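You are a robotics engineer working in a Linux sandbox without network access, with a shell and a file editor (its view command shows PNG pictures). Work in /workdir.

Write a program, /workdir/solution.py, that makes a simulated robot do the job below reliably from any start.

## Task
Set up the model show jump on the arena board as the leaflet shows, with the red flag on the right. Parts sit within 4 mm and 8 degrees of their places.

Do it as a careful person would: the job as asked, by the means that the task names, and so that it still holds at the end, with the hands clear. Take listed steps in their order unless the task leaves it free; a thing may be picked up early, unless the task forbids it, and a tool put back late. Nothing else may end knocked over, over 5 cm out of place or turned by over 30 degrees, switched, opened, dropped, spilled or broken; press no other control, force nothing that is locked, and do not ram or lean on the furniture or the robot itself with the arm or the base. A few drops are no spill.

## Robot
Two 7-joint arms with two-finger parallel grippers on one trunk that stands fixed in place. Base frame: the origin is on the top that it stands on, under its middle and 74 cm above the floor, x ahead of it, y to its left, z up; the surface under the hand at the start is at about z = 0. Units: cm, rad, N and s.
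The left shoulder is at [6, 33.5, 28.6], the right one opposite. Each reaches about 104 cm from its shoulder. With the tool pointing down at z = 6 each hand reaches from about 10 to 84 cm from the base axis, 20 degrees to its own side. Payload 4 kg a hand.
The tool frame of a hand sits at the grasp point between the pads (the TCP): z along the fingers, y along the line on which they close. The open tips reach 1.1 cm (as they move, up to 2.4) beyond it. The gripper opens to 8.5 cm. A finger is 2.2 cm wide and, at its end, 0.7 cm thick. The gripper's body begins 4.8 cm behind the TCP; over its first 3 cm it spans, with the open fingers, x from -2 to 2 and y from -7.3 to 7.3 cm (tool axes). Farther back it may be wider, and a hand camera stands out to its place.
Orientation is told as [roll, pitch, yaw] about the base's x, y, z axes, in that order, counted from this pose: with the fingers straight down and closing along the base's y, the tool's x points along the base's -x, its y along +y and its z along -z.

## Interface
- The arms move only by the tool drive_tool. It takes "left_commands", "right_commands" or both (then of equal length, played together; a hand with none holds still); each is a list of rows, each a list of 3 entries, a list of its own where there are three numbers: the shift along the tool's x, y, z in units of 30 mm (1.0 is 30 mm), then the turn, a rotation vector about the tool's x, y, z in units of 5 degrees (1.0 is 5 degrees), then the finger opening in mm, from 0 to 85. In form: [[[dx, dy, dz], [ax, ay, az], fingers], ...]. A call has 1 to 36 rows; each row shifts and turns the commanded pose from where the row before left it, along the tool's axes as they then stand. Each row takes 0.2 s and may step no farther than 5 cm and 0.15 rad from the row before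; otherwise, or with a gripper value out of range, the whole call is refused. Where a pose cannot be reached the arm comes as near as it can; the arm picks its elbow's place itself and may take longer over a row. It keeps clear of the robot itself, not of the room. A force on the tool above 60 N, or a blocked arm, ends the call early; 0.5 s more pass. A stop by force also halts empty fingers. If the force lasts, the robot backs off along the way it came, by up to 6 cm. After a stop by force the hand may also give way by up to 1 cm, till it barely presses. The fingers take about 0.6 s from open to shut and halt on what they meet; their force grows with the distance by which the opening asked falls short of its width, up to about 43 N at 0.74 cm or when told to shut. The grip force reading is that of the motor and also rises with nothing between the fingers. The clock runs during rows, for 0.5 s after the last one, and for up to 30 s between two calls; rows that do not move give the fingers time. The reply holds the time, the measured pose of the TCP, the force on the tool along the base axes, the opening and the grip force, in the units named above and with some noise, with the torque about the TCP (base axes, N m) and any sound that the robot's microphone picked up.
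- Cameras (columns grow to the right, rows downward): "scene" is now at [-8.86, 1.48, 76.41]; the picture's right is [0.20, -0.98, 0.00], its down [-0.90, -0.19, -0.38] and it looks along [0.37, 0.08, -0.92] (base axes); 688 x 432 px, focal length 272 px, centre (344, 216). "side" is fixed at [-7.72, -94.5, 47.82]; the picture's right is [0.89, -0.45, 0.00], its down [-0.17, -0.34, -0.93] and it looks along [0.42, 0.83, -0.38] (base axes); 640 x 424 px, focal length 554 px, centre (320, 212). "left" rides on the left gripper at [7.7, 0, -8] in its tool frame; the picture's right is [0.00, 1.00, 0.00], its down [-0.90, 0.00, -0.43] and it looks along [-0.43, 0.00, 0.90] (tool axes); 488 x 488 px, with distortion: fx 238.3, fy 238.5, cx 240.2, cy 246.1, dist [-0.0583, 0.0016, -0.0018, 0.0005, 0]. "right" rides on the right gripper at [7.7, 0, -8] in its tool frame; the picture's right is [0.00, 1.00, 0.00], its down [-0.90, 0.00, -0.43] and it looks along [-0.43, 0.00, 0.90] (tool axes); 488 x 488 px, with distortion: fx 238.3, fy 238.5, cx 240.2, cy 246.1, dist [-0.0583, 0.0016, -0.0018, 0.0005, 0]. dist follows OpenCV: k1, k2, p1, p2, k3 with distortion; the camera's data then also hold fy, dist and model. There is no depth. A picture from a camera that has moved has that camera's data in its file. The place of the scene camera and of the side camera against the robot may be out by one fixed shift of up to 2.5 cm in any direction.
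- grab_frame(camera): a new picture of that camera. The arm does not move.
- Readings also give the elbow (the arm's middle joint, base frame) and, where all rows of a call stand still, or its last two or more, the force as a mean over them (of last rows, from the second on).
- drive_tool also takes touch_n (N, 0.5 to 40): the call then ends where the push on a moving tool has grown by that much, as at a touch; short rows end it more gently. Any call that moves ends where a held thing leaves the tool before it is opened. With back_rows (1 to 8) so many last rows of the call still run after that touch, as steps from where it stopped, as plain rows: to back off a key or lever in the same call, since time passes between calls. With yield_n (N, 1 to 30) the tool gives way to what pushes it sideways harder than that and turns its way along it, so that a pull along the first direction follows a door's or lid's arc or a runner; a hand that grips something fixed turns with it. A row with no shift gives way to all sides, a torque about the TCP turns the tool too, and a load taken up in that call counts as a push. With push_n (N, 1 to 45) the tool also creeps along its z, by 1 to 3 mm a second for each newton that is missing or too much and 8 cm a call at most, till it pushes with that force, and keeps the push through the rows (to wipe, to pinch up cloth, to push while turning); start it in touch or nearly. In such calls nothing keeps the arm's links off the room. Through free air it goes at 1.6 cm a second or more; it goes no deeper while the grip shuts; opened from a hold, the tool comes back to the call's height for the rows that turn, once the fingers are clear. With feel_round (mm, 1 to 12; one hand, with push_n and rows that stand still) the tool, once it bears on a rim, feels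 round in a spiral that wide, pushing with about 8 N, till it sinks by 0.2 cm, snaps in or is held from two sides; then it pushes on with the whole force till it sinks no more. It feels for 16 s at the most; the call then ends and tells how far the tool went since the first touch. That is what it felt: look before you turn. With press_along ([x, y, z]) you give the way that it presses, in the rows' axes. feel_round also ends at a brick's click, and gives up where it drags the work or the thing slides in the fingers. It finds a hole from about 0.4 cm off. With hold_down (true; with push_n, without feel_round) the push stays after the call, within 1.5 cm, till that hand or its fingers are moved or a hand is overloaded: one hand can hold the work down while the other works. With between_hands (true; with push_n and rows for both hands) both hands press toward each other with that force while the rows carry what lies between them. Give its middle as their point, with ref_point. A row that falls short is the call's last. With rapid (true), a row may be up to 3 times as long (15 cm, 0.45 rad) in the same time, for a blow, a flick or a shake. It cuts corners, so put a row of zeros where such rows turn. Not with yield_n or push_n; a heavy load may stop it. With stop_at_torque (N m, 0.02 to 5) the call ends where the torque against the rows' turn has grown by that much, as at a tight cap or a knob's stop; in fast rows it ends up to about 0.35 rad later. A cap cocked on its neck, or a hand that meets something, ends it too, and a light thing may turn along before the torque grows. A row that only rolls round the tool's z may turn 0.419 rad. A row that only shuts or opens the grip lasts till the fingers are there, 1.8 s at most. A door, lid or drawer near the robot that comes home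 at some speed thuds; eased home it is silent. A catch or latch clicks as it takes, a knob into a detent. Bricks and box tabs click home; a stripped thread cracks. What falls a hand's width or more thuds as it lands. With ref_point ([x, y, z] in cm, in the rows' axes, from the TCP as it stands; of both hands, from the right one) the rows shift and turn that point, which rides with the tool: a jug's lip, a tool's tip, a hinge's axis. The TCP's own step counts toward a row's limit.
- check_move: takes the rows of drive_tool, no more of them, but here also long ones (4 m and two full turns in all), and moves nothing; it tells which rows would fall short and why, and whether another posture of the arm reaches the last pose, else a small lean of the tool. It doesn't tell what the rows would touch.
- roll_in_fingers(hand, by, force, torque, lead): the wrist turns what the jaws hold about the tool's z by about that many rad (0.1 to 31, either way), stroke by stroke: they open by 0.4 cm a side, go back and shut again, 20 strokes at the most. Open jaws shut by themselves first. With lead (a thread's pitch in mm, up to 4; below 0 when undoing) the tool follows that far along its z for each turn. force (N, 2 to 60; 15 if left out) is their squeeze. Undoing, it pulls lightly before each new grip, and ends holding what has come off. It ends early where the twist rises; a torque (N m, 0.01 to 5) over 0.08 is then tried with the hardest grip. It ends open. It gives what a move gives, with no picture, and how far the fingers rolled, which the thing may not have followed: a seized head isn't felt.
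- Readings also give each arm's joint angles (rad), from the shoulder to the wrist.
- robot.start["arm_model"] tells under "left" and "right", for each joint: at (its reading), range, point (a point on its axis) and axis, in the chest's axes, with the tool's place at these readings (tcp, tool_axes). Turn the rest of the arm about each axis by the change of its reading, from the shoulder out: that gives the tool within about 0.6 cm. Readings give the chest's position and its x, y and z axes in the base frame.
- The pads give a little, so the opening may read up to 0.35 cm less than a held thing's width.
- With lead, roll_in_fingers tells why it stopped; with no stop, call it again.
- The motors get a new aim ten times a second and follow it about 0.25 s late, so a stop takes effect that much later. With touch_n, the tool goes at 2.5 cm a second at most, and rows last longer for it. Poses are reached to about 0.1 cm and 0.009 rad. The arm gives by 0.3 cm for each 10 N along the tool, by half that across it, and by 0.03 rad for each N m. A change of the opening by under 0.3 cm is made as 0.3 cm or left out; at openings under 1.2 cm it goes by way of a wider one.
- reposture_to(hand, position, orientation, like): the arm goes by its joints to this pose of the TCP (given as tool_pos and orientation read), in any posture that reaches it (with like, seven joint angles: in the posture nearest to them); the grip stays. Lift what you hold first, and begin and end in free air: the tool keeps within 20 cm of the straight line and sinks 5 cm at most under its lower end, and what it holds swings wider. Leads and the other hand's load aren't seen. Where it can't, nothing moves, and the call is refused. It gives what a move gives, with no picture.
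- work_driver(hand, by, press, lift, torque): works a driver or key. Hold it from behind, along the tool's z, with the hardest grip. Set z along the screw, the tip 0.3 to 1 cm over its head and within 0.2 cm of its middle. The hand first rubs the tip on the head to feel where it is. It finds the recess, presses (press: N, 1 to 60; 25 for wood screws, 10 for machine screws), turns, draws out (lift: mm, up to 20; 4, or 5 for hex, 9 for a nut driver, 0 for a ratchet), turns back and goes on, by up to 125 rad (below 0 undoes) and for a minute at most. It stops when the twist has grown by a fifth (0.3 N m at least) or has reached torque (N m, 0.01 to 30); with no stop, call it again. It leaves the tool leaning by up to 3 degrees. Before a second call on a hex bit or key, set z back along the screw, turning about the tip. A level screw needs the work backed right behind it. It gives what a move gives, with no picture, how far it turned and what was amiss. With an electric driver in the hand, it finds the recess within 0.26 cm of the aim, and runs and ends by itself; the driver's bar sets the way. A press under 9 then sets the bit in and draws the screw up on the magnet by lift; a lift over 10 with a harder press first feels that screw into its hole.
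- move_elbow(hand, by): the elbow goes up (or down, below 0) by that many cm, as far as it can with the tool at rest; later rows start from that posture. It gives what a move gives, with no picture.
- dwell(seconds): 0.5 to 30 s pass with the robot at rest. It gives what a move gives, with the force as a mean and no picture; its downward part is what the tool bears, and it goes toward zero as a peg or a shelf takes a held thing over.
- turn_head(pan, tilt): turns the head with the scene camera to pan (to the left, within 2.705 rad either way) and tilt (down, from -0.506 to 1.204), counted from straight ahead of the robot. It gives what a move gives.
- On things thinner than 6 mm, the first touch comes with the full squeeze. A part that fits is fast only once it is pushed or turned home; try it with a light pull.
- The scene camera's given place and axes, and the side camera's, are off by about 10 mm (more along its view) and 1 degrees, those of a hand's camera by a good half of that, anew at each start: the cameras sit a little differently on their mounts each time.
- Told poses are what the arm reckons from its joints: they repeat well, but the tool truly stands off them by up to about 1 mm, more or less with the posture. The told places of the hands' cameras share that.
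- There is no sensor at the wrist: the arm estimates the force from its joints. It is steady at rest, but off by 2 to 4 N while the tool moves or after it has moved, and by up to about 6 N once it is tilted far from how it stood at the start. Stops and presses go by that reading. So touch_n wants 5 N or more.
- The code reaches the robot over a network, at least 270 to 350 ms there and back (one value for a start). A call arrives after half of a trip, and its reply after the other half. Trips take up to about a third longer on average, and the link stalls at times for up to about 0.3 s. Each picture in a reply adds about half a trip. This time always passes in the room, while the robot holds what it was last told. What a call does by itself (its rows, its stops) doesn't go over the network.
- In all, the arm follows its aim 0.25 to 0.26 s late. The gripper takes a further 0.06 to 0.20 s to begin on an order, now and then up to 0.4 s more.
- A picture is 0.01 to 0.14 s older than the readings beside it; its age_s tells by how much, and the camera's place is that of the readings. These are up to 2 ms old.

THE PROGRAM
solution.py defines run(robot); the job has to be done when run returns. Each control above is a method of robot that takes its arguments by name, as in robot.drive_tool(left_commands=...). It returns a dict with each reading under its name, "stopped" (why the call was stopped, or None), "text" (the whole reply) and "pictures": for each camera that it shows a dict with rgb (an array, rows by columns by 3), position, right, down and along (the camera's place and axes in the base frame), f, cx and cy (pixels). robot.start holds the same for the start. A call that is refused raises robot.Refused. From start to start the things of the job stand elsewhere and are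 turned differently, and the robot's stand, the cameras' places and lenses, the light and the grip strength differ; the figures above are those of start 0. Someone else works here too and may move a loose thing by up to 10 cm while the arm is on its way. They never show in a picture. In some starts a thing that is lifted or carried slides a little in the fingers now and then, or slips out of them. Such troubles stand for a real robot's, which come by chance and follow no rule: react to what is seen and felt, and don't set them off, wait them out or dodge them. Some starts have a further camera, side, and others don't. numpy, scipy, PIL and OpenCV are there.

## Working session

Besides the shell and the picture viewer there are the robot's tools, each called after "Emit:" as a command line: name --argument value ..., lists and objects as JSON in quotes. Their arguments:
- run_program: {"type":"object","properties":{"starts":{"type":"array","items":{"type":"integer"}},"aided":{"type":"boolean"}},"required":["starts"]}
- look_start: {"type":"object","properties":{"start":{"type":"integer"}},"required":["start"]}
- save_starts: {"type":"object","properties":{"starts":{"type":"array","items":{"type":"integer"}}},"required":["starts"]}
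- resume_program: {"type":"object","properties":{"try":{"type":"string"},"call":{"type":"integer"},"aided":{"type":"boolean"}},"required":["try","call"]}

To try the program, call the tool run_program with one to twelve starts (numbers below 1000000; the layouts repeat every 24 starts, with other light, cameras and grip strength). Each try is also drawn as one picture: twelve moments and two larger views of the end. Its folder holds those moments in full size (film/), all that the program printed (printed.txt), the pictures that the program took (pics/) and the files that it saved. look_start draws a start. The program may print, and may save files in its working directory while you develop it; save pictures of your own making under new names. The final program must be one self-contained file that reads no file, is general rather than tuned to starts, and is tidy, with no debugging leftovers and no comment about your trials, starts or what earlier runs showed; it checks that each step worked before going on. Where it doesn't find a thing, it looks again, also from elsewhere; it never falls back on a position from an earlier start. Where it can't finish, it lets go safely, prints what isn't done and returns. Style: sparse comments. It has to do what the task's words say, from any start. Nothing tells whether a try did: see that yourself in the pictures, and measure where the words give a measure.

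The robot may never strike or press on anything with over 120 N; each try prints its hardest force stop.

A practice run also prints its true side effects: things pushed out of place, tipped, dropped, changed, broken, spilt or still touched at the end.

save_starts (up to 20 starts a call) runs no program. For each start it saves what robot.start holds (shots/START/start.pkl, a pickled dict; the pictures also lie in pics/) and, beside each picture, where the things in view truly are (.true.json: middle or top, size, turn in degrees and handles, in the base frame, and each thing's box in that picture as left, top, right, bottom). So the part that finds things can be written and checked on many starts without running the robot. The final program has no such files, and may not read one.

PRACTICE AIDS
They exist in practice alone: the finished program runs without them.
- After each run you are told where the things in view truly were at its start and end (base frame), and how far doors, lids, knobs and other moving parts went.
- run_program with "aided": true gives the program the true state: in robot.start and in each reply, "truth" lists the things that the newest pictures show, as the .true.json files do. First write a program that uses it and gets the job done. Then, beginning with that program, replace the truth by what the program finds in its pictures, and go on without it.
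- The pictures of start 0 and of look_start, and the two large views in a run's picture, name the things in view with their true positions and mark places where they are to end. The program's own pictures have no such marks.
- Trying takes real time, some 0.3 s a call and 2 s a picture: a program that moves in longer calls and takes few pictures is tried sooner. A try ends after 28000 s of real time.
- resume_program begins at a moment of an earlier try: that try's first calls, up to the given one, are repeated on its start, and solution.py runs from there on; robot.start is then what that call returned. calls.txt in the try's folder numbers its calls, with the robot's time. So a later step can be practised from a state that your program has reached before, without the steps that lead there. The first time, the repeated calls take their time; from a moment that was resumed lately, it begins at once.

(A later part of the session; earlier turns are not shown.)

Emit:
run_program --starts '[2000,2001,2002,2003,2004,2005,2006,2007,2008,2009,2010,2011]' --aided false

```text
start 2000: the program ran to its end; ended at 807 s after 316 calls; force stops 0; side effects: none; picture: runs/045_start2000/film.png
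truly, at the start (base frame, cm): arena board middle [23.5, 6.9, 0.9], turned -99.0 degrees; short standard middle [41.2, 37.1, 6.6], turned -91.0 degrees; jump cup middle [37.3, -26.1, 0.8], turned -73.0 degrees; short standard middle [41.1, 25.9, 6.6], turned -91.0 degrees; jump cup middle [37.3, -36.4, 0.8], turned -7.0 degrees; red striped pole middle [23.9, 46.4, 1.8], turned -110.0 degrees; tall standard middle [41.2, 42.7, 8.6], turned -91.0 degrees; jump cup middle [42.9, -12.4, 0.8], turned 22.0 degrees; tall standard middle [41.1, 31.5, 8.6], turned -91.0 degrees; jump cup middle [50.6, -22.8, 0.8], turned -33.0 degrees; blue striped pole middle [28.5, 44.7, 1.8], turned -110.0 degrees; brick wall middle [58.3, -16.3, 2.5], turned -5.0 degrees; flower planter middle [43.8, -0.1, 1.6], turned 149.0 degrees; white flag middle [49.9, -7.2, 3.0], turned -115.0 degrees; flower planter middle [25.0, -15.9, 1.6], turned -41.0 degrees; red flag middle [46.1, -31.1, 3.0], turned 163.0 degrees
truly, at the end (base frame, cm): arena board middle [23.6, 6.8, 0.9], turned -99.0 degrees; short standard middle [25.7, 20.1, 6.7], turned 171.0 degrees; jump cup middle [25.5, 19.1, 8.9], turned -99.0 degrees; short standard middle [21.5, -6.5, 6.7], turned -99.0 degrees; jump cup middle [21.7, -5.5, 8.9], turned 81.0 degrees; red striped pole middle [23.6, 6.7, 9.1], turned -99.0 degrees; tall standard middle [27.6, -7.5, 8.7], turned -99.0 degrees; jump cup middle [27.7, -6.5, 11.9], turned 81.0 degrees; tall standard middle [31.9, 19.1, 8.7], turned 171.0 degrees; jump cup middle [31.7, 18.1, 11.9], turned -99.0 degrees; blue striped pole middle [29.7, 5.8, 12.1], turned -99.0 degrees; brick wall middle [23.6, 6.8, 3.8], turned 81.0 degrees; flower planter middle [17.4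, 2.7, 2.9], turned 81.0 degrees; white flag middle [32.1, 20.1, 18.4], turned 81.0 degrees; flower planter middle [18.9, 12.6, 2.9], turned 81.0 degrees; red flag middle [27.4, -8.4, 18.4], turned -99.0 degrees
The jump is set up.

start 2001: the program ran to its end; ended at 1200 s after 436 calls; force stops 0; side effects: none; picture: runs/045_start2001/film.png
truly, at the start (base frame, cm): arena board middle [25.0, -7.4, 0.9], turned -166.0 degrees; short standard middle [41.0, 28.1, 6.6], turned -97.0 degrees; jump cup middle [47.9, -23.2, 0.8], turned 147.0 degrees; short standard middle [39.7, 17.0, 6.6], turned -97.0 degrees; jump cup middle [26.3, -35.3, 0.8], turned 143.0 degrees; red striped pole middle [26.0, 27.6, 1.8], turned -108.0 degrees; tall standard middle [41.6, 33.7, 8.6], turned -97.0 degrees; jump cup middle [54.0, -48.5, 0.8], turned -47.0 degrees; tall standard middle [40.4, 22.6, 8.6], turned -97.0 degrees; jump cup middle [21.4, -43.0, 0.8], turned 32.0 degrees; blue striped pole middle [30.8, 26.0, 1.8], turned -108.0 degrees; brick wall middle [24.9, -52.9, 2.5], turned 8.0 degrees; flower planter middle [30.4, -25.5, 1.6], turned -129.0 degrees; white flag middle [44.6, -30.0, 3.0], turned 16.0 degrees; flower planter middle [34.3, -38.9, 1.6], turned -2.0 degrees; red flag middle [43.7, -44.2, 3.0], turned 121.0 degrees
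truly, at the end (base frame, cm): arena board middle [25.0, -7.4, 0.9], turned -165.0 degrees; short standard middle [12.0, -10.8, 6.7], turned 15.0 degrees; jump cup middle [38.7, -10.2, 11.9], turned -165.0 degrees; short standard middle [38.1, -3.9, 6.7], turned -75.0 degrees; jump cup middle [13.0, -10.6, 8.9], turned 15.0 degrees; red striped pole middle [25.0, -7.4, 9.1], turned -165.0 degrees; tall standard middle [13.6, -16.9, 8.7], turned -75.0 degrees; jump cup middle [37.1, -4.2, 8.9], turned -165.0 degrees; tall standard middle [39.7, -9.9, 8.7], turned 105.0 degrees; jump cup middle [14.6, -16.6, 11.9], turned 15.0 degrees; blue striped pole middle [26.7, -13.3, 12.1], turned -165.0 degrees; brick wall middle [25.1, -7.3, 3.8], turned -165.0 degrees; flower planter middle [18.8, -3.4, 2.9], turned 15.0 degrees; white flag middle [40.6, -9.7, 18.4], turned 15.0 degrees; flower planter middle [28.4, -0.8, 2.9], turned -165.0 degrees; red flag middle [12.6, -17.2, 18.4], turned -165.0 degrees
Trying again: the short standard slipped out of the fingers.
Trying again: the red flag slipped out of the fingers.
The jump is set up.

start 2002: the program ran to its end; ended at 163 s after 65 calls; force stops 0; side effects: none; picture: runs/045_start2002/film.png
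truly, at the start (base frame, cm): arena board middle [32.8, 23.0, 0.9], turned -92.0 degrees; short standard middle [47.7, 48.0, 6.6], turned -90.0 degrees; jump cup middle [40.5, -21.8, 0.8], turned -160.0 degrees; short standard middle [47.6, 36.8, 6.6], turned -90.0 degrees; jump cup middle [37.9, -1.6, 0.8], turned -121.0 degrees; red striped pole middle [23.8, 54.9, 1.8], turned -57.0 degrees; tall standard middle [47.7, 53.6, 8.6], turned -90.0 degrees; jump cup middle [38.3, -28.0, 0.8], turned 58.0 degrees; tall standard middle [47.6, 42.4, 8.6], turned -90.0 degrees; jump cup middle [17.7, -14.5, 0.8], turned 42.0 degrees; blue striped pole middle [28.0, 57.6, 1.8], turned -57.0 degrees; brick wall middle [11.8, -11.2, 2.5], turned 89.0 degrees; flower planter middle [28.4, -4.0, 1.6], turned 69.0 degrees; white flag middle [35.0, -10.0, 3.0], turned 45.0 degrees; flower planter middle [12.1, 12.0, 1.6], turned -160.0 degrees; red flag middle [46.7, -1.9, 3.0], turned 36.0 degrees
truly, at the end (base frame, cm): arena board middle [32.8, 23.0, 0.9], turned -92.0 degrees; short standard middle [47.7, 48.0, 6.6], turned -90.0 degrees; jump cup middle [40.5, -21.8, 0.8], turned -160.0 degrees; short standard middle [47.6, 36.8, 6.6], turned -90.0 degrees; jump cup middle [37.9, -1.6, 0.8], turned -121.0 degrees; red striped pole middle [23.8, 54.9, 1.8], turned -57.0 degrees; tall standard middle [47.7, 53.6, 8.6], turned -90.0 degrees; jump cup middle [38.3, -28.0, 0.8], turned 58.0 degrees; tall standard middle [47.6, 42.4, 8.6], turned -90.0 degrees; jump cup middle [17.7, -14.5, 0.8], turned 42.0 degrees; blue striped pole middle [28.0, 57.6, 1.8], turned -57.0 degrees; brick wall middle [11.8, -11.2, 2.5], turned 89.0 degrees; flower planter middle [28.4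, -4.0, 1.6], turned 69.0 degrees; white flag middle [35.0, -10.0, 3.0], turned 45.0 degrees; flower planter middle [12.1, 12.0, 1.6], turned -160.0 degrees; red flag middle [46.7, -1.9, 3.0], turned 36.0 degrees
Trying again: the left camera didn't see the board.
Trying again: the left camera didn't see the board.
Stopping: the left camera didn't see the board.
Not done: the wall, the right planter, the left planter, the right short standard, the left short standard, the right tall standard, the left tall standard, the cup on the right short standard, the cup on the left short standard, the cup on the right tall standard, the cup on the left tall standard, the red pole, the blue pole, the red flag, the white flag.

start 2003: the program ran to its end; ended at 823 s after 322 calls; force stops 0; side effects: none; picture: runs/045_start2003/film.png
truly, at the start (base frame, cm): arena board middle [32.1, 11.3, 0.9], turned 9.0 degrees; short standard middle [44.7, 46.8, 6.6], turned -101.0 degrees; jump cup middle [25.2, -6.7, 0.8], turned 164.0 degrees; short standard middle [42.6, 35.8, 6.6], turned -101.0 degrees; jump cup middle [43.1, -27.4, 0.8], turned -50.0 degrees; red striped pole middle [22.2, 42.0, 1.8], turned -78.0 degrees; tall standard middle [45.8, 52.3, 8.6], turned -101.0 degrees; jump cup middle [31.5, -10.6, 0.8], turned 25.0 degrees; tall standard middle [43.7, 41.3, 8.6], turned -101.0 degrees; jump cup middle [39.4, -5.0, 0.8], turned 30.0 degrees; blue striped pole middle [27.1, 43.0, 1.8], turned -78.0 degrees; brick wall middle [20.7, -25.9, 2.5], turned -100.0 degrees; flower planter middle [27.9, -20.6, 1.6], turned -122.0 degrees; white flag middle [48.6, -14.7, 3.0], turned 123.0 degrees; flower planter middle [39.0, -16.4,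 1.6], turned 176.0 degrees; red flag middle [41.5, -11.2, 3.0], turned 35.0 degrees
truly, at the end (base frame, cm): arena board middle [32.1, 11.2, 0.9], turned 8.0 degrees; short standard middle [18.8, 9.3, 6.7], turned -82.0 degrees; jump cup middle [19.8, 9.5, 8.9], turned 8.0 degrees; short standard middle [45.5, 13.1, 6.7], turned -82.0 degrees; jump cup middle [19.0, 15.7, 11.9], turned 8.0 degrees; red striped pole middle [32.1, 11.3, 9.1], turned -172.0 degrees; tall standard middle [17.9, 15.5, 8.7], turned 98.0 degrees; jump cup middle [43.6, 19.2, 11.9], turned -172.0 degrees; tall standard middle [44.6, 19.3, 8.7], turned -82.0 degrees; jump cup middle [44.5, 13.0, 8.9], turned -172.0 degrees; blue striped pole middle [31.2, 17.4, 12.1], turned -172.0 degrees; brick wall middle [32.1, 11.3, 3.8], turned -172.0 degrees; flower planter middle [28.0, 5.2, 2.9], turned -172.0 degrees; white flag middle [17.0, 15.4, 18.4], turned -172.0 degrees; flower planter middle [37.9, 6.5, 2.9], turned -172.0 degrees; red flag middle [45.6, 19.4, 18.4], turned 8.0 degrees
Trying again: the fingers missed the cup.
The jump is set up.

start 2004: the program ran to its end; ended at 899 s after 347 calls; force stops 0; side effects: none; picture: runs/045_start2004/film.png
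truly, at the start (base frame, cm): arena board middle [31.0, 2.0, 0.9], turned -90.0 degrees; short standard middle [48.4, 32.3, 6.6], turned -83.0 degrees; jump cup middle [21.6, -20.3, 0.8], turned -85.0 degrees; short standard middle [49.8, 21.2, 6.6], turned -83.0 degrees; jump cup middle [44.1, -2.7, 0.8], turned 10.0 degrees; red striped pole middle [29.5, 39.3, 1.8], turned -106.0 degrees; tall standard middle [47.8, 37.9, 8.6], turned -83.0 degrees; jump cup middle [29.7, -21.5, 0.8], turned 15.0 degrees; tall standard middle [49.1, 26.8, 8.6], turned -83.0 degrees; jump cup middle [48.4, -15.0, 0.8], turned -2.0 degrees; blue striped pole middle [34.4, 38.0, 1.8], turned -106.0 degrees; brick wall middle [20.4, -40.7, 2.5], turned -97.0 degrees; flower planter middle [47.2, 5.2, 1.6], turned 92.0 degrees; white flag middle [54.3, -27.5, 3.0], turned -41.0 degrees; flower planter middle [8.7, -4.7, 1.6], turned -128.0 degrees; red flag middle [48.4, -37.8, 3.0], turned 10.0 degrees
truly, at the end (base frame, cm): arena board middle [30.8, 2.0, 0.9], turned -90.0 degrees; short standard middle [30.7, -11.5, 6.7], turned -90.0 degrees; jump cup middle [30.8, -10.4, 8.9], turned 90.0 degrees; short standard middle [30.8, 15.5, 6.7], turned 180.0 degrees; jump cup middle [37.0, 14.5, 11.9], turned -90.0 degrees; red striped pole middle [30.8, 2.1, 9.1], turned -90.0 degrees; tall standard middle [37.0, -11.5, 8.7], turned -90.0 degrees; jump cup middle [30.8, 14.5, 8.9], turned -90.0 degrees; tall standard middle [37.0, 15.5, 8.7], turned 180.0 degrees; jump cup middle [37.0, -10.4, 11.9], turned 90.0 degrees; blue striped pole middle [37.0, 2.0, 12.1], turned 90.0 degrees; brick wall middle [30.8, 2.0, 3.8], turned -90.0 degrees; flower planter middle [25.3,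 7.1, 2.9], turned 90.0 degrees; white flag middle [37.0, 16.5, 18.4], turned 90.0 degrees; flower planter middle [25.2, -2.9, 2.9], turned 90.0 degrees; red flag middle [37.0, -12.5, 18.4], turned -90.0 degrees
Trying again: the fingers missed the cup.
The jump is set up.

start 2005: the program ran to its end; ended at 1446 s after 507 calls; force stops 0; side effects: none; picture: runs/045_start2005/film.png
truly, at the start (base frame, cm): arena board middle [31.1, -22.4, 0.9], turned -80.0 degrees; short standard middle [36.4, 12.2, 6.6], turned -72.0 degrees; jump cup middle [12.8, -22.2, 0.8], turned 44.0 degrees; short standard middle [39.9, 1.6, 6.6], turned -72.0 degrees; jump cup middle [18.4, -67.7, 0.8], turned -125.0 degrees; red striped pole middle [13.4, 7.5, 1.8], turned -72.0 degrees; tall standard middle [34.6, 17.5, 8.6], turned -72.0 degrees; jump cup middle [6.0, -48.3, 0.8], turned -93.0 degrees; tall standard middle [38.1, 6.9, 8.6], turned -72.0 degrees; jump cup middle [29.3, -56.1, 0.8], turned -135.0 degrees; blue striped pole middle [18.2, 9.0, 1.8], turned -72.0 degrees; brick wall middle [17.5, -42.6, 2.5], turned 180.0 degrees; flower planter middle [6.2, -63.0, 1.6], turned 144.0 degrees; white flag middle [38.0, -45.4, 3.0], turned -64.0 degrees; flower planter middle [40.8, -63.4, 1.6], turned 74.0 degrees; red flag middle [32.3, -43.9, 3.0], turned 145.0 degrees
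truly, at the end (base frame, cm): arena board middle [31.1, -22.4, 0.9], turned -80.0 degrees; short standard middle [33.4, -35.7, 6.7], turned 100.0 degrees; jump cup middle [39.3, -33.6, 11.9], turned 100.0 degrees; short standard middle [28.8, -9.1, 6.7], turned 10.0 degrees; jump cup middle [33.2, -34.7, 8.9], turned 100.0 degrees; red striped pole middle [31.1, -22.5, 9.1], turned 100.0 degrees; tall standard middle [39.5, -34.7, 8.7], turned -80.0 degrees; jump cup middle [29.0, -10.1, 8.9], turned -80.0 degrees; tall standard middle [34.9, -8.0, 8.7], turned 100.0 degrees; jump cup middle [35.1, -9.1, 11.9], turned -80.0 degrees; blue striped pole middle [37.3, -21.4, 12.1], turned 100.0 degrees; brick wall middle [31.1, -22.4, 3.8], turned -80.0 degrees; flower planter middle [26.5, -28.3, 2.9], turned 100.0 degrees; white flag middle [34.7, -7.1, 18.4], turned 100.0 degrees; flower planter middle [24.9, -18.4, 2.9], turned -80.0 degrees; red flag middle [39.7, -35.6, 18.4], turned -80.0 degrees
Trying again: the planter slipped out of the fingers.
Trying again: no clear way for the right arm.
Trying again: the planter slipped out of the fingers.
Trying again: no way to take the planter.
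Trying again: the fingers missed the planter.
Trying again: the planter slipped out of the fingers.
Trying again: the cup slipped out of the fingers.
The jump is set up.

start 2006: the program ran to its end; ended at 929 s after 372 calls; force stops 0; side effects: none; picture: runs/045_start2006/film.png
truly, at the start (base frame, cm): arena board middle [28.9, 23.4, 0.9], turned 87.0 degrees; short standard middle [38.7, 59.7, 6.6], turned -89.0 degrees; jump cup middle [39.7, -6.8, 0.8], turned -91.0 degrees; short standard middle [39.0, 48.5, 6.6], turned -89.0 degrees; jump cup middle [40.2, -24.8, 0.8], turned -149.0 degrees; red striped pole middle [19.2, 55.0, 1.8], turned -86.0 degrees; tall standard middle [38.6, 65.3, 8.6], turned -89.0 degrees; jump cup middle [43.2, 11.4, 0.8], turned -161.0 degrees; tall standard middle [38.8, 54.1, 8.6], turned -89.0 degrees; jump cup middle [27.6, 0.2, 0.8], turned -116.0 degrees; blue striped pole middle [24.2, 55.3, 1.8], turned -86.0 degrees; brick wall middle [17.8, -8.4, 2.5], turned 18.0 degrees; flower planter middle [35.7, -0.2, 1.6], turned -172.0 degrees; white flag middle [43.9, -2.8, 3.0], turned -94.0 degrees; flower planter middle [7.0, 7.1, 1.6], turned 61.0 degrees; red flag middle [54.4, -2.9, 3.0], turned 118.0 degrees
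truly, at the end (base frame, cm): arena board middle [28.8, 23.3, 0.9], turned 88.0 degrees; short standard middle [29.4, 36.8, 6.7], turned -2.0 degrees; jump cup middle [28.3, 10.9, 8.9], turned 88.0 degrees; short standard middle [28.2, 9.8, 6.7], turned -92.0 degrees; jump cup middle [23.2, 36.0, 11.9], turned -93.0 degrees; red striped pole middle [28.8, 23.3, 9.1], turned 87.0 degrees; tall standard middle [23.2, 37.1, 8.7], turned 177.0 degrees; jump cup middle [29.4, 35.8, 8.9], turned -92.0 degrees; tall standard middle [22.0, 10.1, 8.7], turned -2.0 degrees; jump cup middle [22.0, 11.1, 11.9], turned 87.0 degrees; blue striped pole middle [22.6, 23.6, 12.1], turned 87.0 degrees; brick wall middle [28.8, 23.4, 3.8], turned -93.0 degrees; flower planter middle [34.1, 18.1, 2.9], turned -93.0 degrees; white flag middle [22.0, 9.1, 18.4], turned -92.0 degrees; flower planter middle [34.5, 28.1, 2.9], turned 87.0 degrees; red flag middle [23.2, 38.0, 18.4], turned 88.0 degrees
The jump is set up.

start 2007: the program ran to its end; ended at 828 s after 340 calls; force stops 0; side effects: none; picture: runs/045_start2007/film.png
truly, at the start (base frame, cm): arena board middle [27.6, 15.3, 0.9], turned -138.0 degrees; short standard middle [57.4, 35.6, 6.6], turned -134.0 degrees; jump cup middle [38.3, 4.1, 0.8], turned 141.0 degrees; short standard middle [49.5, 27.6, 6.6], turned -134.0 degrees; jump cup middle [19.1, 27.0, 0.8], turned -136.0 degrees; red striped pole middle [43.8, 44.8, 1.8], turned -134.0 degrees; tall standard middle [61.3, 39.6, 8.6], turned -134.0 degrees; jump cup middle [-5.9, 19.9, 0.8], turned 71.0 degrees; tall standard middle [53.4, 31.6, 8.6], turned -134.0 degrees; jump cup middle [15.8, -23.2, 0.8], turned 20.0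 degrees; blue striped pole middle [47.4, 41.3, 1.8], turned -134.0 degrees; brick wall middle [-3.0, -15.3, 2.5], turned -69.0 degrees; flower planter middle [35.0, -1.0, 1.6], turned -110.0 degrees; white flag middle [19.1, -5.3, 3.0], turned -36.0 degrees; flower planter middle [18.6, -16.9, 1.6], turned -77.0 degrees; red flag middle [7.7, 3.3, 3.0], turned 146.0 degrees
truly, at the end (base frame, cm): arena board middle [27.6, 15.2, 0.9], turned -138.0 degrees; short standard middle [17.6, 6.2, 6.7], turned -139.0 degrees; jump cup middle [41.0, 18.9, 11.9], turned -138.0 degrees; short standard middle [37.7, 24.2, 6.7], turned -138.0 degrees; jump cup middle [36.9, 23.4, 8.9], turned -138.0 degrees; red striped pole middle [27.7, 15.2, 9.1], turned -138.0 degrees; tall standard middle [21.7, 1.6, 8.7], turned -138.0 degrees; jump cup middle [18.4, 6.9, 8.9], turned 41.0 degrees; tall standard middle [41.8, 19.6, 8.7], turned -138.0 degrees; jump cup middle [22.4, 2.3, 11.9], turned 42.0 degrees; blue striped pole middle [31.7, 10.5, 12.1], turned -138.0 degrees; brick wall middle [27.6, 15.2, 3.8], turned 42.0 degrees; flower planter middle [20.3, 16.0, 2.9], turned 42.0 degrees; white flag middle [42.6, 20.2, 18.4], turned 42.0 degrees; flower planter middle [27.7, 22.6, 2.9], turned -138.0 degrees; red flag middle [21.0, 1.0, 18.4], turned -138.0 degrees
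Trying again: the fingers missed the planter.
The jump is set up.

start 2008: the program ran to its end; ended at 909 s after 350 calls; force stops 0; side effects: none; picture: runs/045_start2008/film.png
truly, at the start (base frame, cm): arena board middle [31.0, 2.0, 0.9], turned -90.0 degrees; short standard middle [46.5, 35.2, 6.6], turned -88.0 degrees; jump cup middle [20.1, -19.8, 0.8], turned -61.0 degrees; short standard middle [46.9, 24.0, 6.6], turned -88.0 degrees; jump cup middle [44.6, -5.9, 0.8], turned -56.0 degrees; red striped pole middle [24.7, 39.0, 1.8], turned -91.0 degrees; tall standard middle [46.2, 40.8, 8.6], turned -88.0 degrees; jump cup middle [41.3, -37.2, 0.8], turned 103.0 degrees; tall standard middle [46.7, 29.6, 8.6], turned -88.0 degrees; jump cup middle [31.5, -33.7, 0.8], turned -86.0 degrees; blue striped pole middle [29.7, 39.0, 1.8], turned -91.0 degrees; brick wall middle [24.5, -47.5, 2.5], turned 117.0 degrees; flower planter middle [16.9, -13.0, 1.6], turned -160.0 degrees; white flag middle [43.2, -12.1, 3.0], turned -80.0 degrees; flower planter middle [48.4, -18.9, 1.6], turned -99.0 degrees; red flag middle [58.2, -29.8, 3.0], turned 46.0 degrees
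truly, at the end (base frame, cm): arena board middle [30.9, 2.0, 0.9], turned -90.0 degrees; short standard middle [30.8, -11.5, 6.7], turned -90.0 degrees; jump cup middle [30.9, -10.5, 8.9], turned 89.0 degrees; short standard middle [31.0, 15.5, 6.7], turned 180.0 degrees; jump cup middle [37.0, -10.5, 11.9], turned 89.0 degrees; red striped pole middle [31.0, 2.1, 9.1], turned -90.0 degrees; tall standard middle [37.0, -11.6, 8.7], turned 89.0 degrees; jump cup middle [31.0, 14.5, 8.9], turned -90.0 degrees; tall standard middle [37.2, 15.4, 8.7], turned -90.0 degrees; jump cup middle [37.2, 14.4, 11.9], turned -91.0 degrees; blue striped pole middle [37.1, 2.0, 12.1], turned -90.0 degrees; brick wall middle [30.9, 2.0, 3.8], turned 90.0 degrees; flower planter middle [25.5, 7.0, 2.9], turned -90.0 degrees; white flag middle [37.2, 16.4, 18.4], turned 90.0 degrees; flower planter middle [25.4, -2.9, 2.9], turned -90.0 degrees; red flag middle [37.0, -12.5, 18.4], turned -90.0 degrees
The jump is set up.

start 2009: the program ran to its end; ended at 914 s after 359 calls; force stops 0; side effects: none; picture: runs/045_start2009/film.png
truly, at the start (base frame, cm): arena board middle [29.2, 18.1, 0.9], turned -92.0 degrees; short standard middle [38.4, 51.2, 6.6], turned -87.0 degrees; jump cup middle [46.2, 21.4, 0.8], turned -127.0 degrees; short standard middle [39.0, 40.0, 6.6], turned -87.0 degrees; jump cup middle [12.3, 4.9, 0.8], turned -14.0 degrees; red striped pole middle [19.4, 52.1, 1.8], turned -80.0 degrees; tall standard middle [38.1, 56.8, 8.6], turned -87.0 degrees; jump cup middle [46.8, 7.5, 0.8], turned 137.0 degrees; tall standard middle [38.7, 45.6, 8.6], turned -87.0 degrees; jump cup middle [32.0, -5.8, 0.8], turned -75.0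 degrees; blue striped pole middle [24.3, 53.0, 1.8], turned -80.0 degrees; brick wall middle [23.0, -16.7, 2.5], turned -84.0 degrees; flower planter middle [32.1, -17.5, 1.6], turned -7.0 degrees; white flag middle [47.1, -8.9, 3.0], turned 75.0 degrees; flower planter middle [13.5, -12.3, 1.6], turned 112.0 degrees; red flag middle [39.8, -17.3, 3.0], turned 139.0 degrees
truly, at the end (base frame, cm): arena board middle [29.3, 18.1, 0.9], turned -92.0 degrees; short standard middle [29.8, 31.6, 6.7], turned 88.0 degrees; jump cup middle [36.0, 30.3, 11.9], turned -92.0 degrees; short standard middle [28.7, 4.7, 6.7], turned -92.0 degrees; jump cup middle [29.8, 30.6, 8.9], turned -92.0 degrees; red striped pole middle [29.4, 18.2, 9.1], turned 88.0 degrees; tall standard middle [34.9, 4.4, 8.7], turned 88.0 degrees; jump cup middle [35.0, 5.5, 11.9], turned 88.0 degrees; tall standard middle [36.0, 31.4, 8.7], turned -92.0 degrees; jump cup middle [28.8, 5.7, 8.9], turned 88.0 degrees; blue striped pole middle [35.6, 17.9, 12.1], turned -92.0 degrees; brick wall middle [29.3, 18.1, 3.8], turned -92.0 degrees; flower planter middle [23.6, 13.4, 2.9], turned 88.0 degrees; white flag middle [36.0, 32.3, 18.4], turned 88.0 degrees; flower planter middle [24.0, 23.3, 2.9], turned -92.0 degrees; red flag middle [34.9, 3.5, 18.4], turned -92.0 degrees
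Trying again: the fingers missed the planter.
The jump is set up.

start 2010: the program ran to its end; ended at 1070 s after 416 calls; force stops 0; side effects: none; picture: runs/045_start2010/film.png
truly, at the start (base frame, cm): arena board middle [28.9, 22.2, 0.9], turned -1.0 degrees; short standard middle [37.5, 49.9, 6.6], turned -91.0 degrees; jump cup middle [41.8, -28.0, 0.8], turned -115.0 degrees; short standard middle [37.3, 38.7, 6.6], turned -91.0 degrees; jump cup middle [20.4, -17.6, 0.8], turned -35.0 degrees; red striped pole middle [21.7, 50.7, 1.8], turned -99.0 degrees; tall standard middle [37.6, 55.5, 8.6], turned -91.0 degrees; jump cup middle [15.1, -3.5, 0.8], turned -102.0 degrees; tall standard middle [37.4, 44.3, 8.6], turned -91.0 degrees; jump cup middle [30.5, -27.0, 0.8], turned -45.0 degrees; blue striped pole middle [26.6, 49.9, 1.8], turned -99.0 degrees; brick wall middle [30.5, -2.9, 2.5], turned -119.0 degrees; flower planter middle [50.7, -19.8, 1.6], turned -88.0 degrees; white flag middle [44.9, -1.5, 3.0], turned -37.0 degrees; flower planter middle [45.7, 8.0, 1.6], turned 95.0 degrees; red flag middle [52.1, -11.3, 3.0], turned -60.0 degrees
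truly, at the end (base frame, cm): arena board middle [29.0, 22.2, 0.9], turned -1.0 degrees; short standard middle [15.5, 22.5, 6.7], turned 89.0 degrees; jump cup middle [16.6, 22.5, 8.9], turned -2.0 degrees; short standard middle [42.5, 21.9, 6.7], turned -91.0 degrees; jump cup middle [41.6, 28.1, 11.9], turned 179.0 degrees; red striped pole middle [28.9, 22.1, 9.1], turned 179.0 degrees; tall standard middle [15.6, 28.7, 8.7], turned 89.0 degrees; jump cup middle [41.4, 21.9, 8.9], turned 179.0 degrees; tall standard middle [42.6, 28.0, 8.7], turned -91.0 degrees; jump cup middle [16.7, 28.6, 11.9], turned -1.0 degrees; blue striped pole middle [29.1, 28.3, 12.1], turned 179.0 degrees; brick wall middle [28.9, 22.2, 3.8], turned 178.0 degrees; flower planter middle [23.9, 16.8, 2.9], turned -1.0 degrees; white flag middle [14.6, 28.7, 18.4], turned 179.0 degrees; flower planter middle [33.8, 16.5, 2.9], turned 178.0 degrees; red flag middle [43.6, 28.0, 18.4], turned -2.0 degrees
Trying again: the planter slipped out of the fingers.
The jump is set up.

start 2011: the program ran to its end; ended at 949 s after 363 calls; force stops 0; side effects: none; picture: runs/045_start2011/film.png
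truly, at the start (base frame, cm): arena board middle [25.2, 15.6, 0.9], turned 94.0 degrees; short standard middle [34.9, 49.9, 6.6], turned -75.0 degrees; jump cup middle [9.4, -13.3, 0.8], turned 130.0 degrees; short standard middle [37.8, 39.1, 6.6], turned -75.0 degrees; jump cup middle [42.9, 20.6, 0.8], turned 98.0 degrees; red striped pole middle [21.5, 53.6, 1.8], turned -88.0 degrees; tall standard middle [33.4, 55.3, 8.6], turned -75.0 degrees; jump cup middle [23.4, -29.8, 0.8], turned 142.0 degrees; tall standard middle [36.3, 44.5, 8.6], turned -75.0 degrees; jump cup middle [24.0, -7.4, 0.8], turned -158.0 degrees; blue striped pole middle [26.5, 53.8, 1.8], turned -88.0 degrees; brick wall middle [35.4, -17.7, 2.5], turned 36.0 degrees; flower planter middle [43.0, 4.3, 1.6], turned 78.0 degrees; white flag middle [35.4, -4.5, 3.0], turned -5.0 degrees; flower planter middle [3.2, 10.4, 1.6], turned 111.0 degrees; red flag middle [41.6, -4.4, 3.0], turned 124.0 degrees
truly, at the end (base frame, cm): arena board middle [25.1, 15.7, 0.9], turned 94.0 degrees; short standard middle [24.2, 29.2, 6.7], turned -86.0 degrees; jump cup middle [25.9, 3.2, 8.9], turned 94.0 degrees; short standard middle [26.0, 2.2, 6.7], turned -86.0 degrees; jump cup middle [24.3, 28.1, 8.9], turned -86.0 degrees; red striped pole middle [25.1, 15.7, 9.1], turned 94.0 degrees; tall standard middle [18.0, 28.7, 8.7], turned 4.0 degrees; jump cup middle [18.1, 27.7, 11.9], turned -86.0 degrees; tall standard middle [19.8, 1.8, 8.7], turned -176.0 degrees; jump cup middle [19.7, 2.9, 11.9], turned 94.0 degrees; blue striped pole middle [18.9, 15.3, 12.1], turned 94.0 degrees; brick wall middle [25.1, 15.7, 3.8], turned 94.0 degrees; flower planter middle [30.9, 11.0, 2.9], turned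 94.0 degrees; white flag middle [19.8, 0.9, 18.4], turned -86.0 degrees; flower planter middle [30.3, 21.0, 2.9], turned -86.0 degrees; red flag middle [18.0, 29.7, 18.4], turned 94.0 degrees
Trying again: the fingers missed the cup.
The jump is set up.
```

```bash
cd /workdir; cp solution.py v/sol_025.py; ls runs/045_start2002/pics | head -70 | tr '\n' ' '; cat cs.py
```

```text
000_left.json 000_left.png 000_right.json 000_right.png 000_scene.json 000_scene.png 000_side.json 000_side.png 001_scene.json 001_scene.png 016_left.json 016_left.png 019_left.json 019_left.png 021_left.json 021_left.png 024_left.json 024_left.png 029_left.json 029_left.png 033_left.json 033_left.png 036_left.json 036_left.png 038_left.json 038_left.png 041_left.json 041_left.png 044_left.json 044_left.png 046_left.json 046_left.png 049_left.json 049_left.png 052_left.json 052_left.png 054_left.json 054_left.png 058_left.json 058_left.png 061_left.json 061_left.png 063_left.json 063_left.png 066_left.json 066_left.png 068_left.json 068_left.png 071_left.json 071_left.png 073_left.json 073_left.png 078_left.json 078_left.png 081_left.json 081_left.png 084_left.json 084_left.png import sys,glob,json,cv2,numpy as np,os
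d,a,b=sys.argv[1],int(sys.argv[2]),int(sys.argv[3]); n=int(sys.argv[4]) if len(sys.argv)>4 else 6; step=int(sys.argv[5]) if len(sys.argv)>5 else 1
fs=sorted(f for f in glob.glob('runs/%s/pics/*.png'%d) if not os.path.basename(f).startswith('000'))
fs.sort(key=lambda f:int(os.path.basename(f).split('_')[0]))
calls=[l.split() for l in open('runs/%s/calls.txt'%d) if 'grab_frame' in l]
print(len(fs),len(calls))
S=1900//n; ims=[]
for i in range(a,min(b,len(fs)),step):
    im=cv2.resize(cv2.imread(fs[i]),(S,S),interpolation=cv2.INTER_AREA); j=json.load(open(fs[i][:-3]+'json'))
    cv2.putText(im,'%d c%s %ss %s'%(i,calls[i][0],calls[i][1].split('.')[0],os.path.basename(fs[i]).split('_')[1][0]),(3,16),0,.55,(255,0,255),2)
    cv2.putText(im,'%.0f %.0f %.1f'%tuple(j['position']),(3,S-6),0,.5,(0,255,255),1); ims.append(im)
while len(ims)%n: ims.append(ims[0]*0)
cv2.imwrite('v/cs.png',np.vstack([np.hstack(ims[i:i+n]) for i in range(0,len(ims),n)]))
```

View /workdir/runs/045_start2002/film.png

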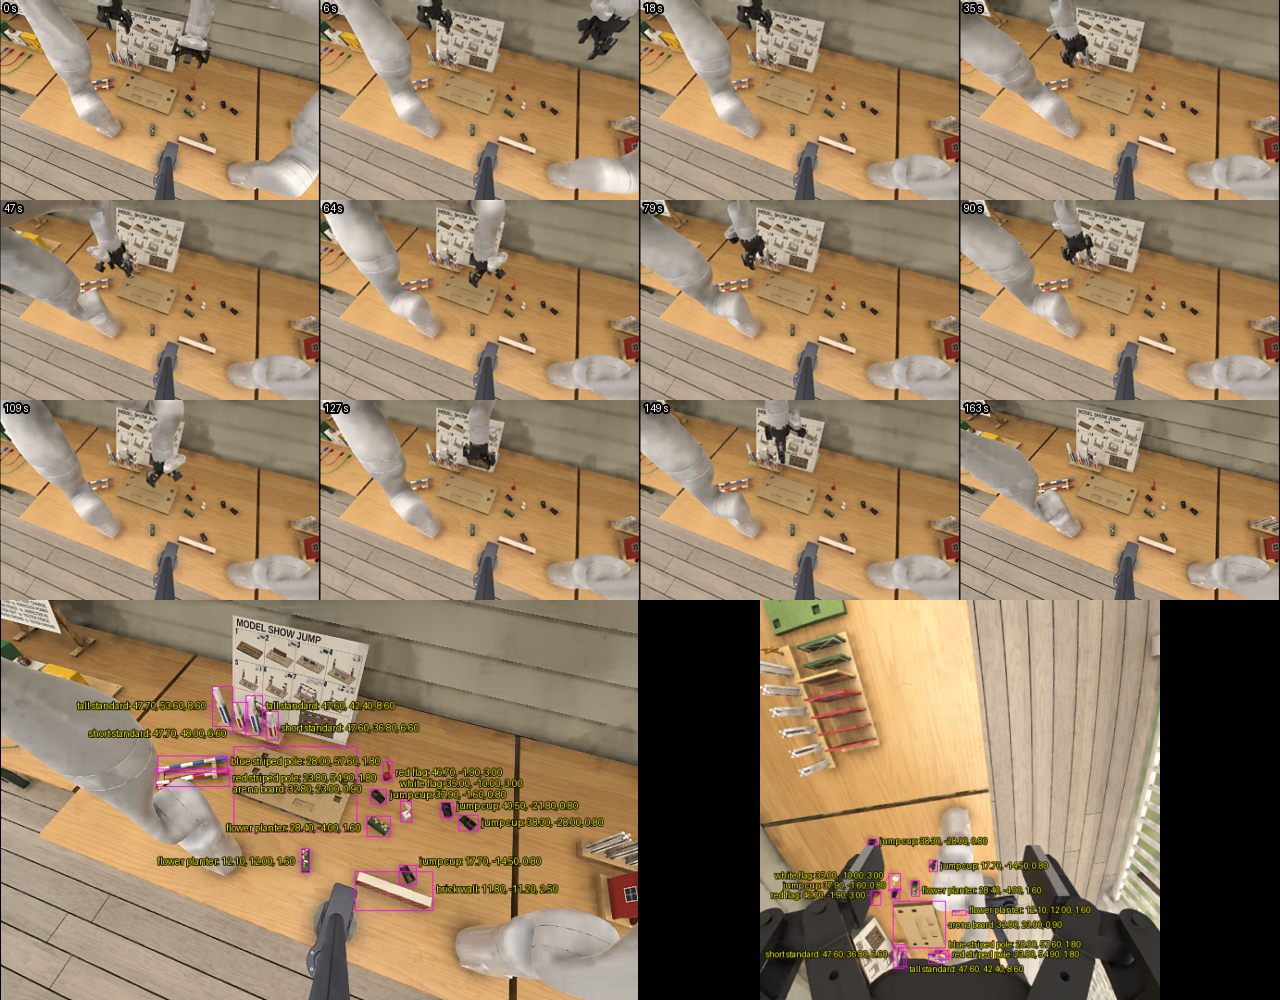

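```bash
cd /workdir && python cs.py 045_start2002 1 13 4; sed -n 1,110p src/30_fit.py
```

```text
25 25


# ---------------------------------------------------------------- pictures and edge fitting

def nudge(x):
    return pose(x[:3], spin(x[3:6]))


class View:
    """A picture with its camera: told is the pose as given, T the pose as calibrated."""

    def __init__(self, picture, mount=np.eye(4)):
        axes = np.column_stack([picture[key] for key in ('right', 'down', 'along')])
        self.told = pose(picture['position'], Rotation.from_matrix(axes).as_matrix())
        self.T = self.told @ mount
        self.f = np.array([picture['f'], picture.get('fy', picture['f'])], float)
        self.centre = np.array([picture['cx'], picture['cy']], float)
        self.dist = np.array(picture.get('dist', np.zeros(5)), float)
        self.rgb = np.ascontiguousarray(picture['rgb'][..., :3], dtype=np.float32)
        self.size = np.array(self.rgb.shape[1::-1])
        self.tone = cv2.GaussianBlur(self.rgb, (0, 0), 0.6)
        self.robot = None

    @property
    def eye(self):
        return self.T[:3, 3]

    def pixels(self, p):
        """Pixels of points given in the camera's frame."""
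        k1, k2, p1, p2, k3 = self.dist
        depth = np.maximum(p[..., 2], 0.1 * np.hypot(p[..., 0], p[..., 1]) + 1e-3)
        x, y = p[..., 0] / depth, p[..., 1] / depth
        r = np.minimum(x * x + y * y, 3.0)
        scale = 1 + r * (k1 + r * (k2 + r * k3))
        return np.stack([x * scale + 2 * p1 * x * y + p2 * (r + 2 * x * x),
                         y * scale + p1 * (r + 2 * y * y) + 2 * p2 * x * y], -1) * self.f + self.centre

    def project(self, points):
        return self.pixels(place(inv(self.T), points))

    def inside(self, uv, border=2):
        return ((uv > border) & (uv < self.size - 1 - border)).all(-1)

    def rays(self, uv):
        K = np.array([[self.f[0], 0, self.centre[0]], [0, self.f[1], self.centre[1]], [0, 0, 1]])
        xy = cv2.undistortPoints(np.reshape(uv, (-1, 1, 2)).astype(float), K, self.dist)[:, 0]
        return np.column_stack([xy, np.ones(len(xy))]) @ self.T[:3, :3].T

    def on_level(self, uv, z):
        """Where the sight lines of pixels meet the level z."""
        way = self.rays(uv)
        return self.eye + way * (z - self.eye[2]) / np.minimum(way[:, 2:], -1e-3)

    def sample(self, image, uv):
        uv = np.asarray(uv, np.float32)
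        grid = uv.reshape(len(uv), -1, 2)
        out = cv2.remap(image, grid[..., 0], grid[..., 1], cv2.INTER_LINEAR, borderMode=cv2.BORDER_REPLICATE)
        return out.reshape(uv.shape[:-1] + image.shape[2:])

    def contrast(self):
        """The tone's slope at each pixel, as the entries xx, xy and yy of a tensor whose trace nears 1 on edges."""
        dx, dy = (cv2.Sobel(self.tone, cv2.CV_32F, *order) / 8 for order in ((1, 0), (0, 1)))
        J = np.dstack([(a * b).sum(2) for a, b in ((dx, dx), (dx, dy), (dy, dy))])
        return J / (J[..., :1] + J[..., 2:] + 0.3 * (self.tone.mean(2, keepdims=True) + 15))


def outline(x, y, z):
    """The four sides of a level rectangle."""
    c = box(x, y, (z, z)).corners()[0, [0, 2, 6, 4]]
    return np.stack([c, np.roll(c, -1, 0)], 1)


def box_lines(solid):
    pairs = [(i, i + k) for i in range(8) for k in (1, 2, 4) if not i & k]
    return solid.corners()[:, pairs].reshape(-1, 2, 3)


class Shape:
    """What a thing looks like: its solid, points on its creases and paint lines, and round rods."""

    def __init__(self, solid, step, creased=None, lines=(), rods=()):
        self.solid, self.step, self.rods = solid, step, rods
        p, t = self.spread(box_lines(solid if creased is None else creased))
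        side = unit(np.cross(t, np.where(np.abs(t[:, 2:]) > 0.9, X, Z)))
        other = np.cross(t, side)
        filled = sum(solid.holds(p + 0.02 * (a * side + b * other)).astype(int)
                     for a in (1, -1) for b in (1, -1))
        p, t = p[filled % 2 == 1], t[filled % 2 == 1]
        if len(lines):
            p, t = (np.vstack(both) for both in zip((p, t), self.spread(np.array(lines, float))))
        self.points, self.tangents = p, t

    def spread(self, lines):
        p, t = [np.zeros((0, 3))], [np.zeros((0, 3))]
        for a, b in lines:
            length = np.linalg.norm(b - a)
            n = max(1, int(length / self.step))
            p.append(a + np.outer((np.arange(n) + 1) / (n + 1), b - a))
            t.append(np.tile((b - a) / length, (n, 1)))
        return np.vstack(p), np.vstack(t)

    def edges(self, eye):
        """Edge points and their directions that show from an eye in the thing's own frame."""
        lines = []
        for a, b, radius in self.rods:
            a, b = np.array(a, float), np.array(b, float)
            side = radius * unit(np.cross(b - a, eye - a))
            lines += [(a + side, b + side), (a - side, b - side)]
        p, t = self.spread(lines)
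        p, t = np.vstack([self.points, p]), np.vstack([self.tangents, t])
```

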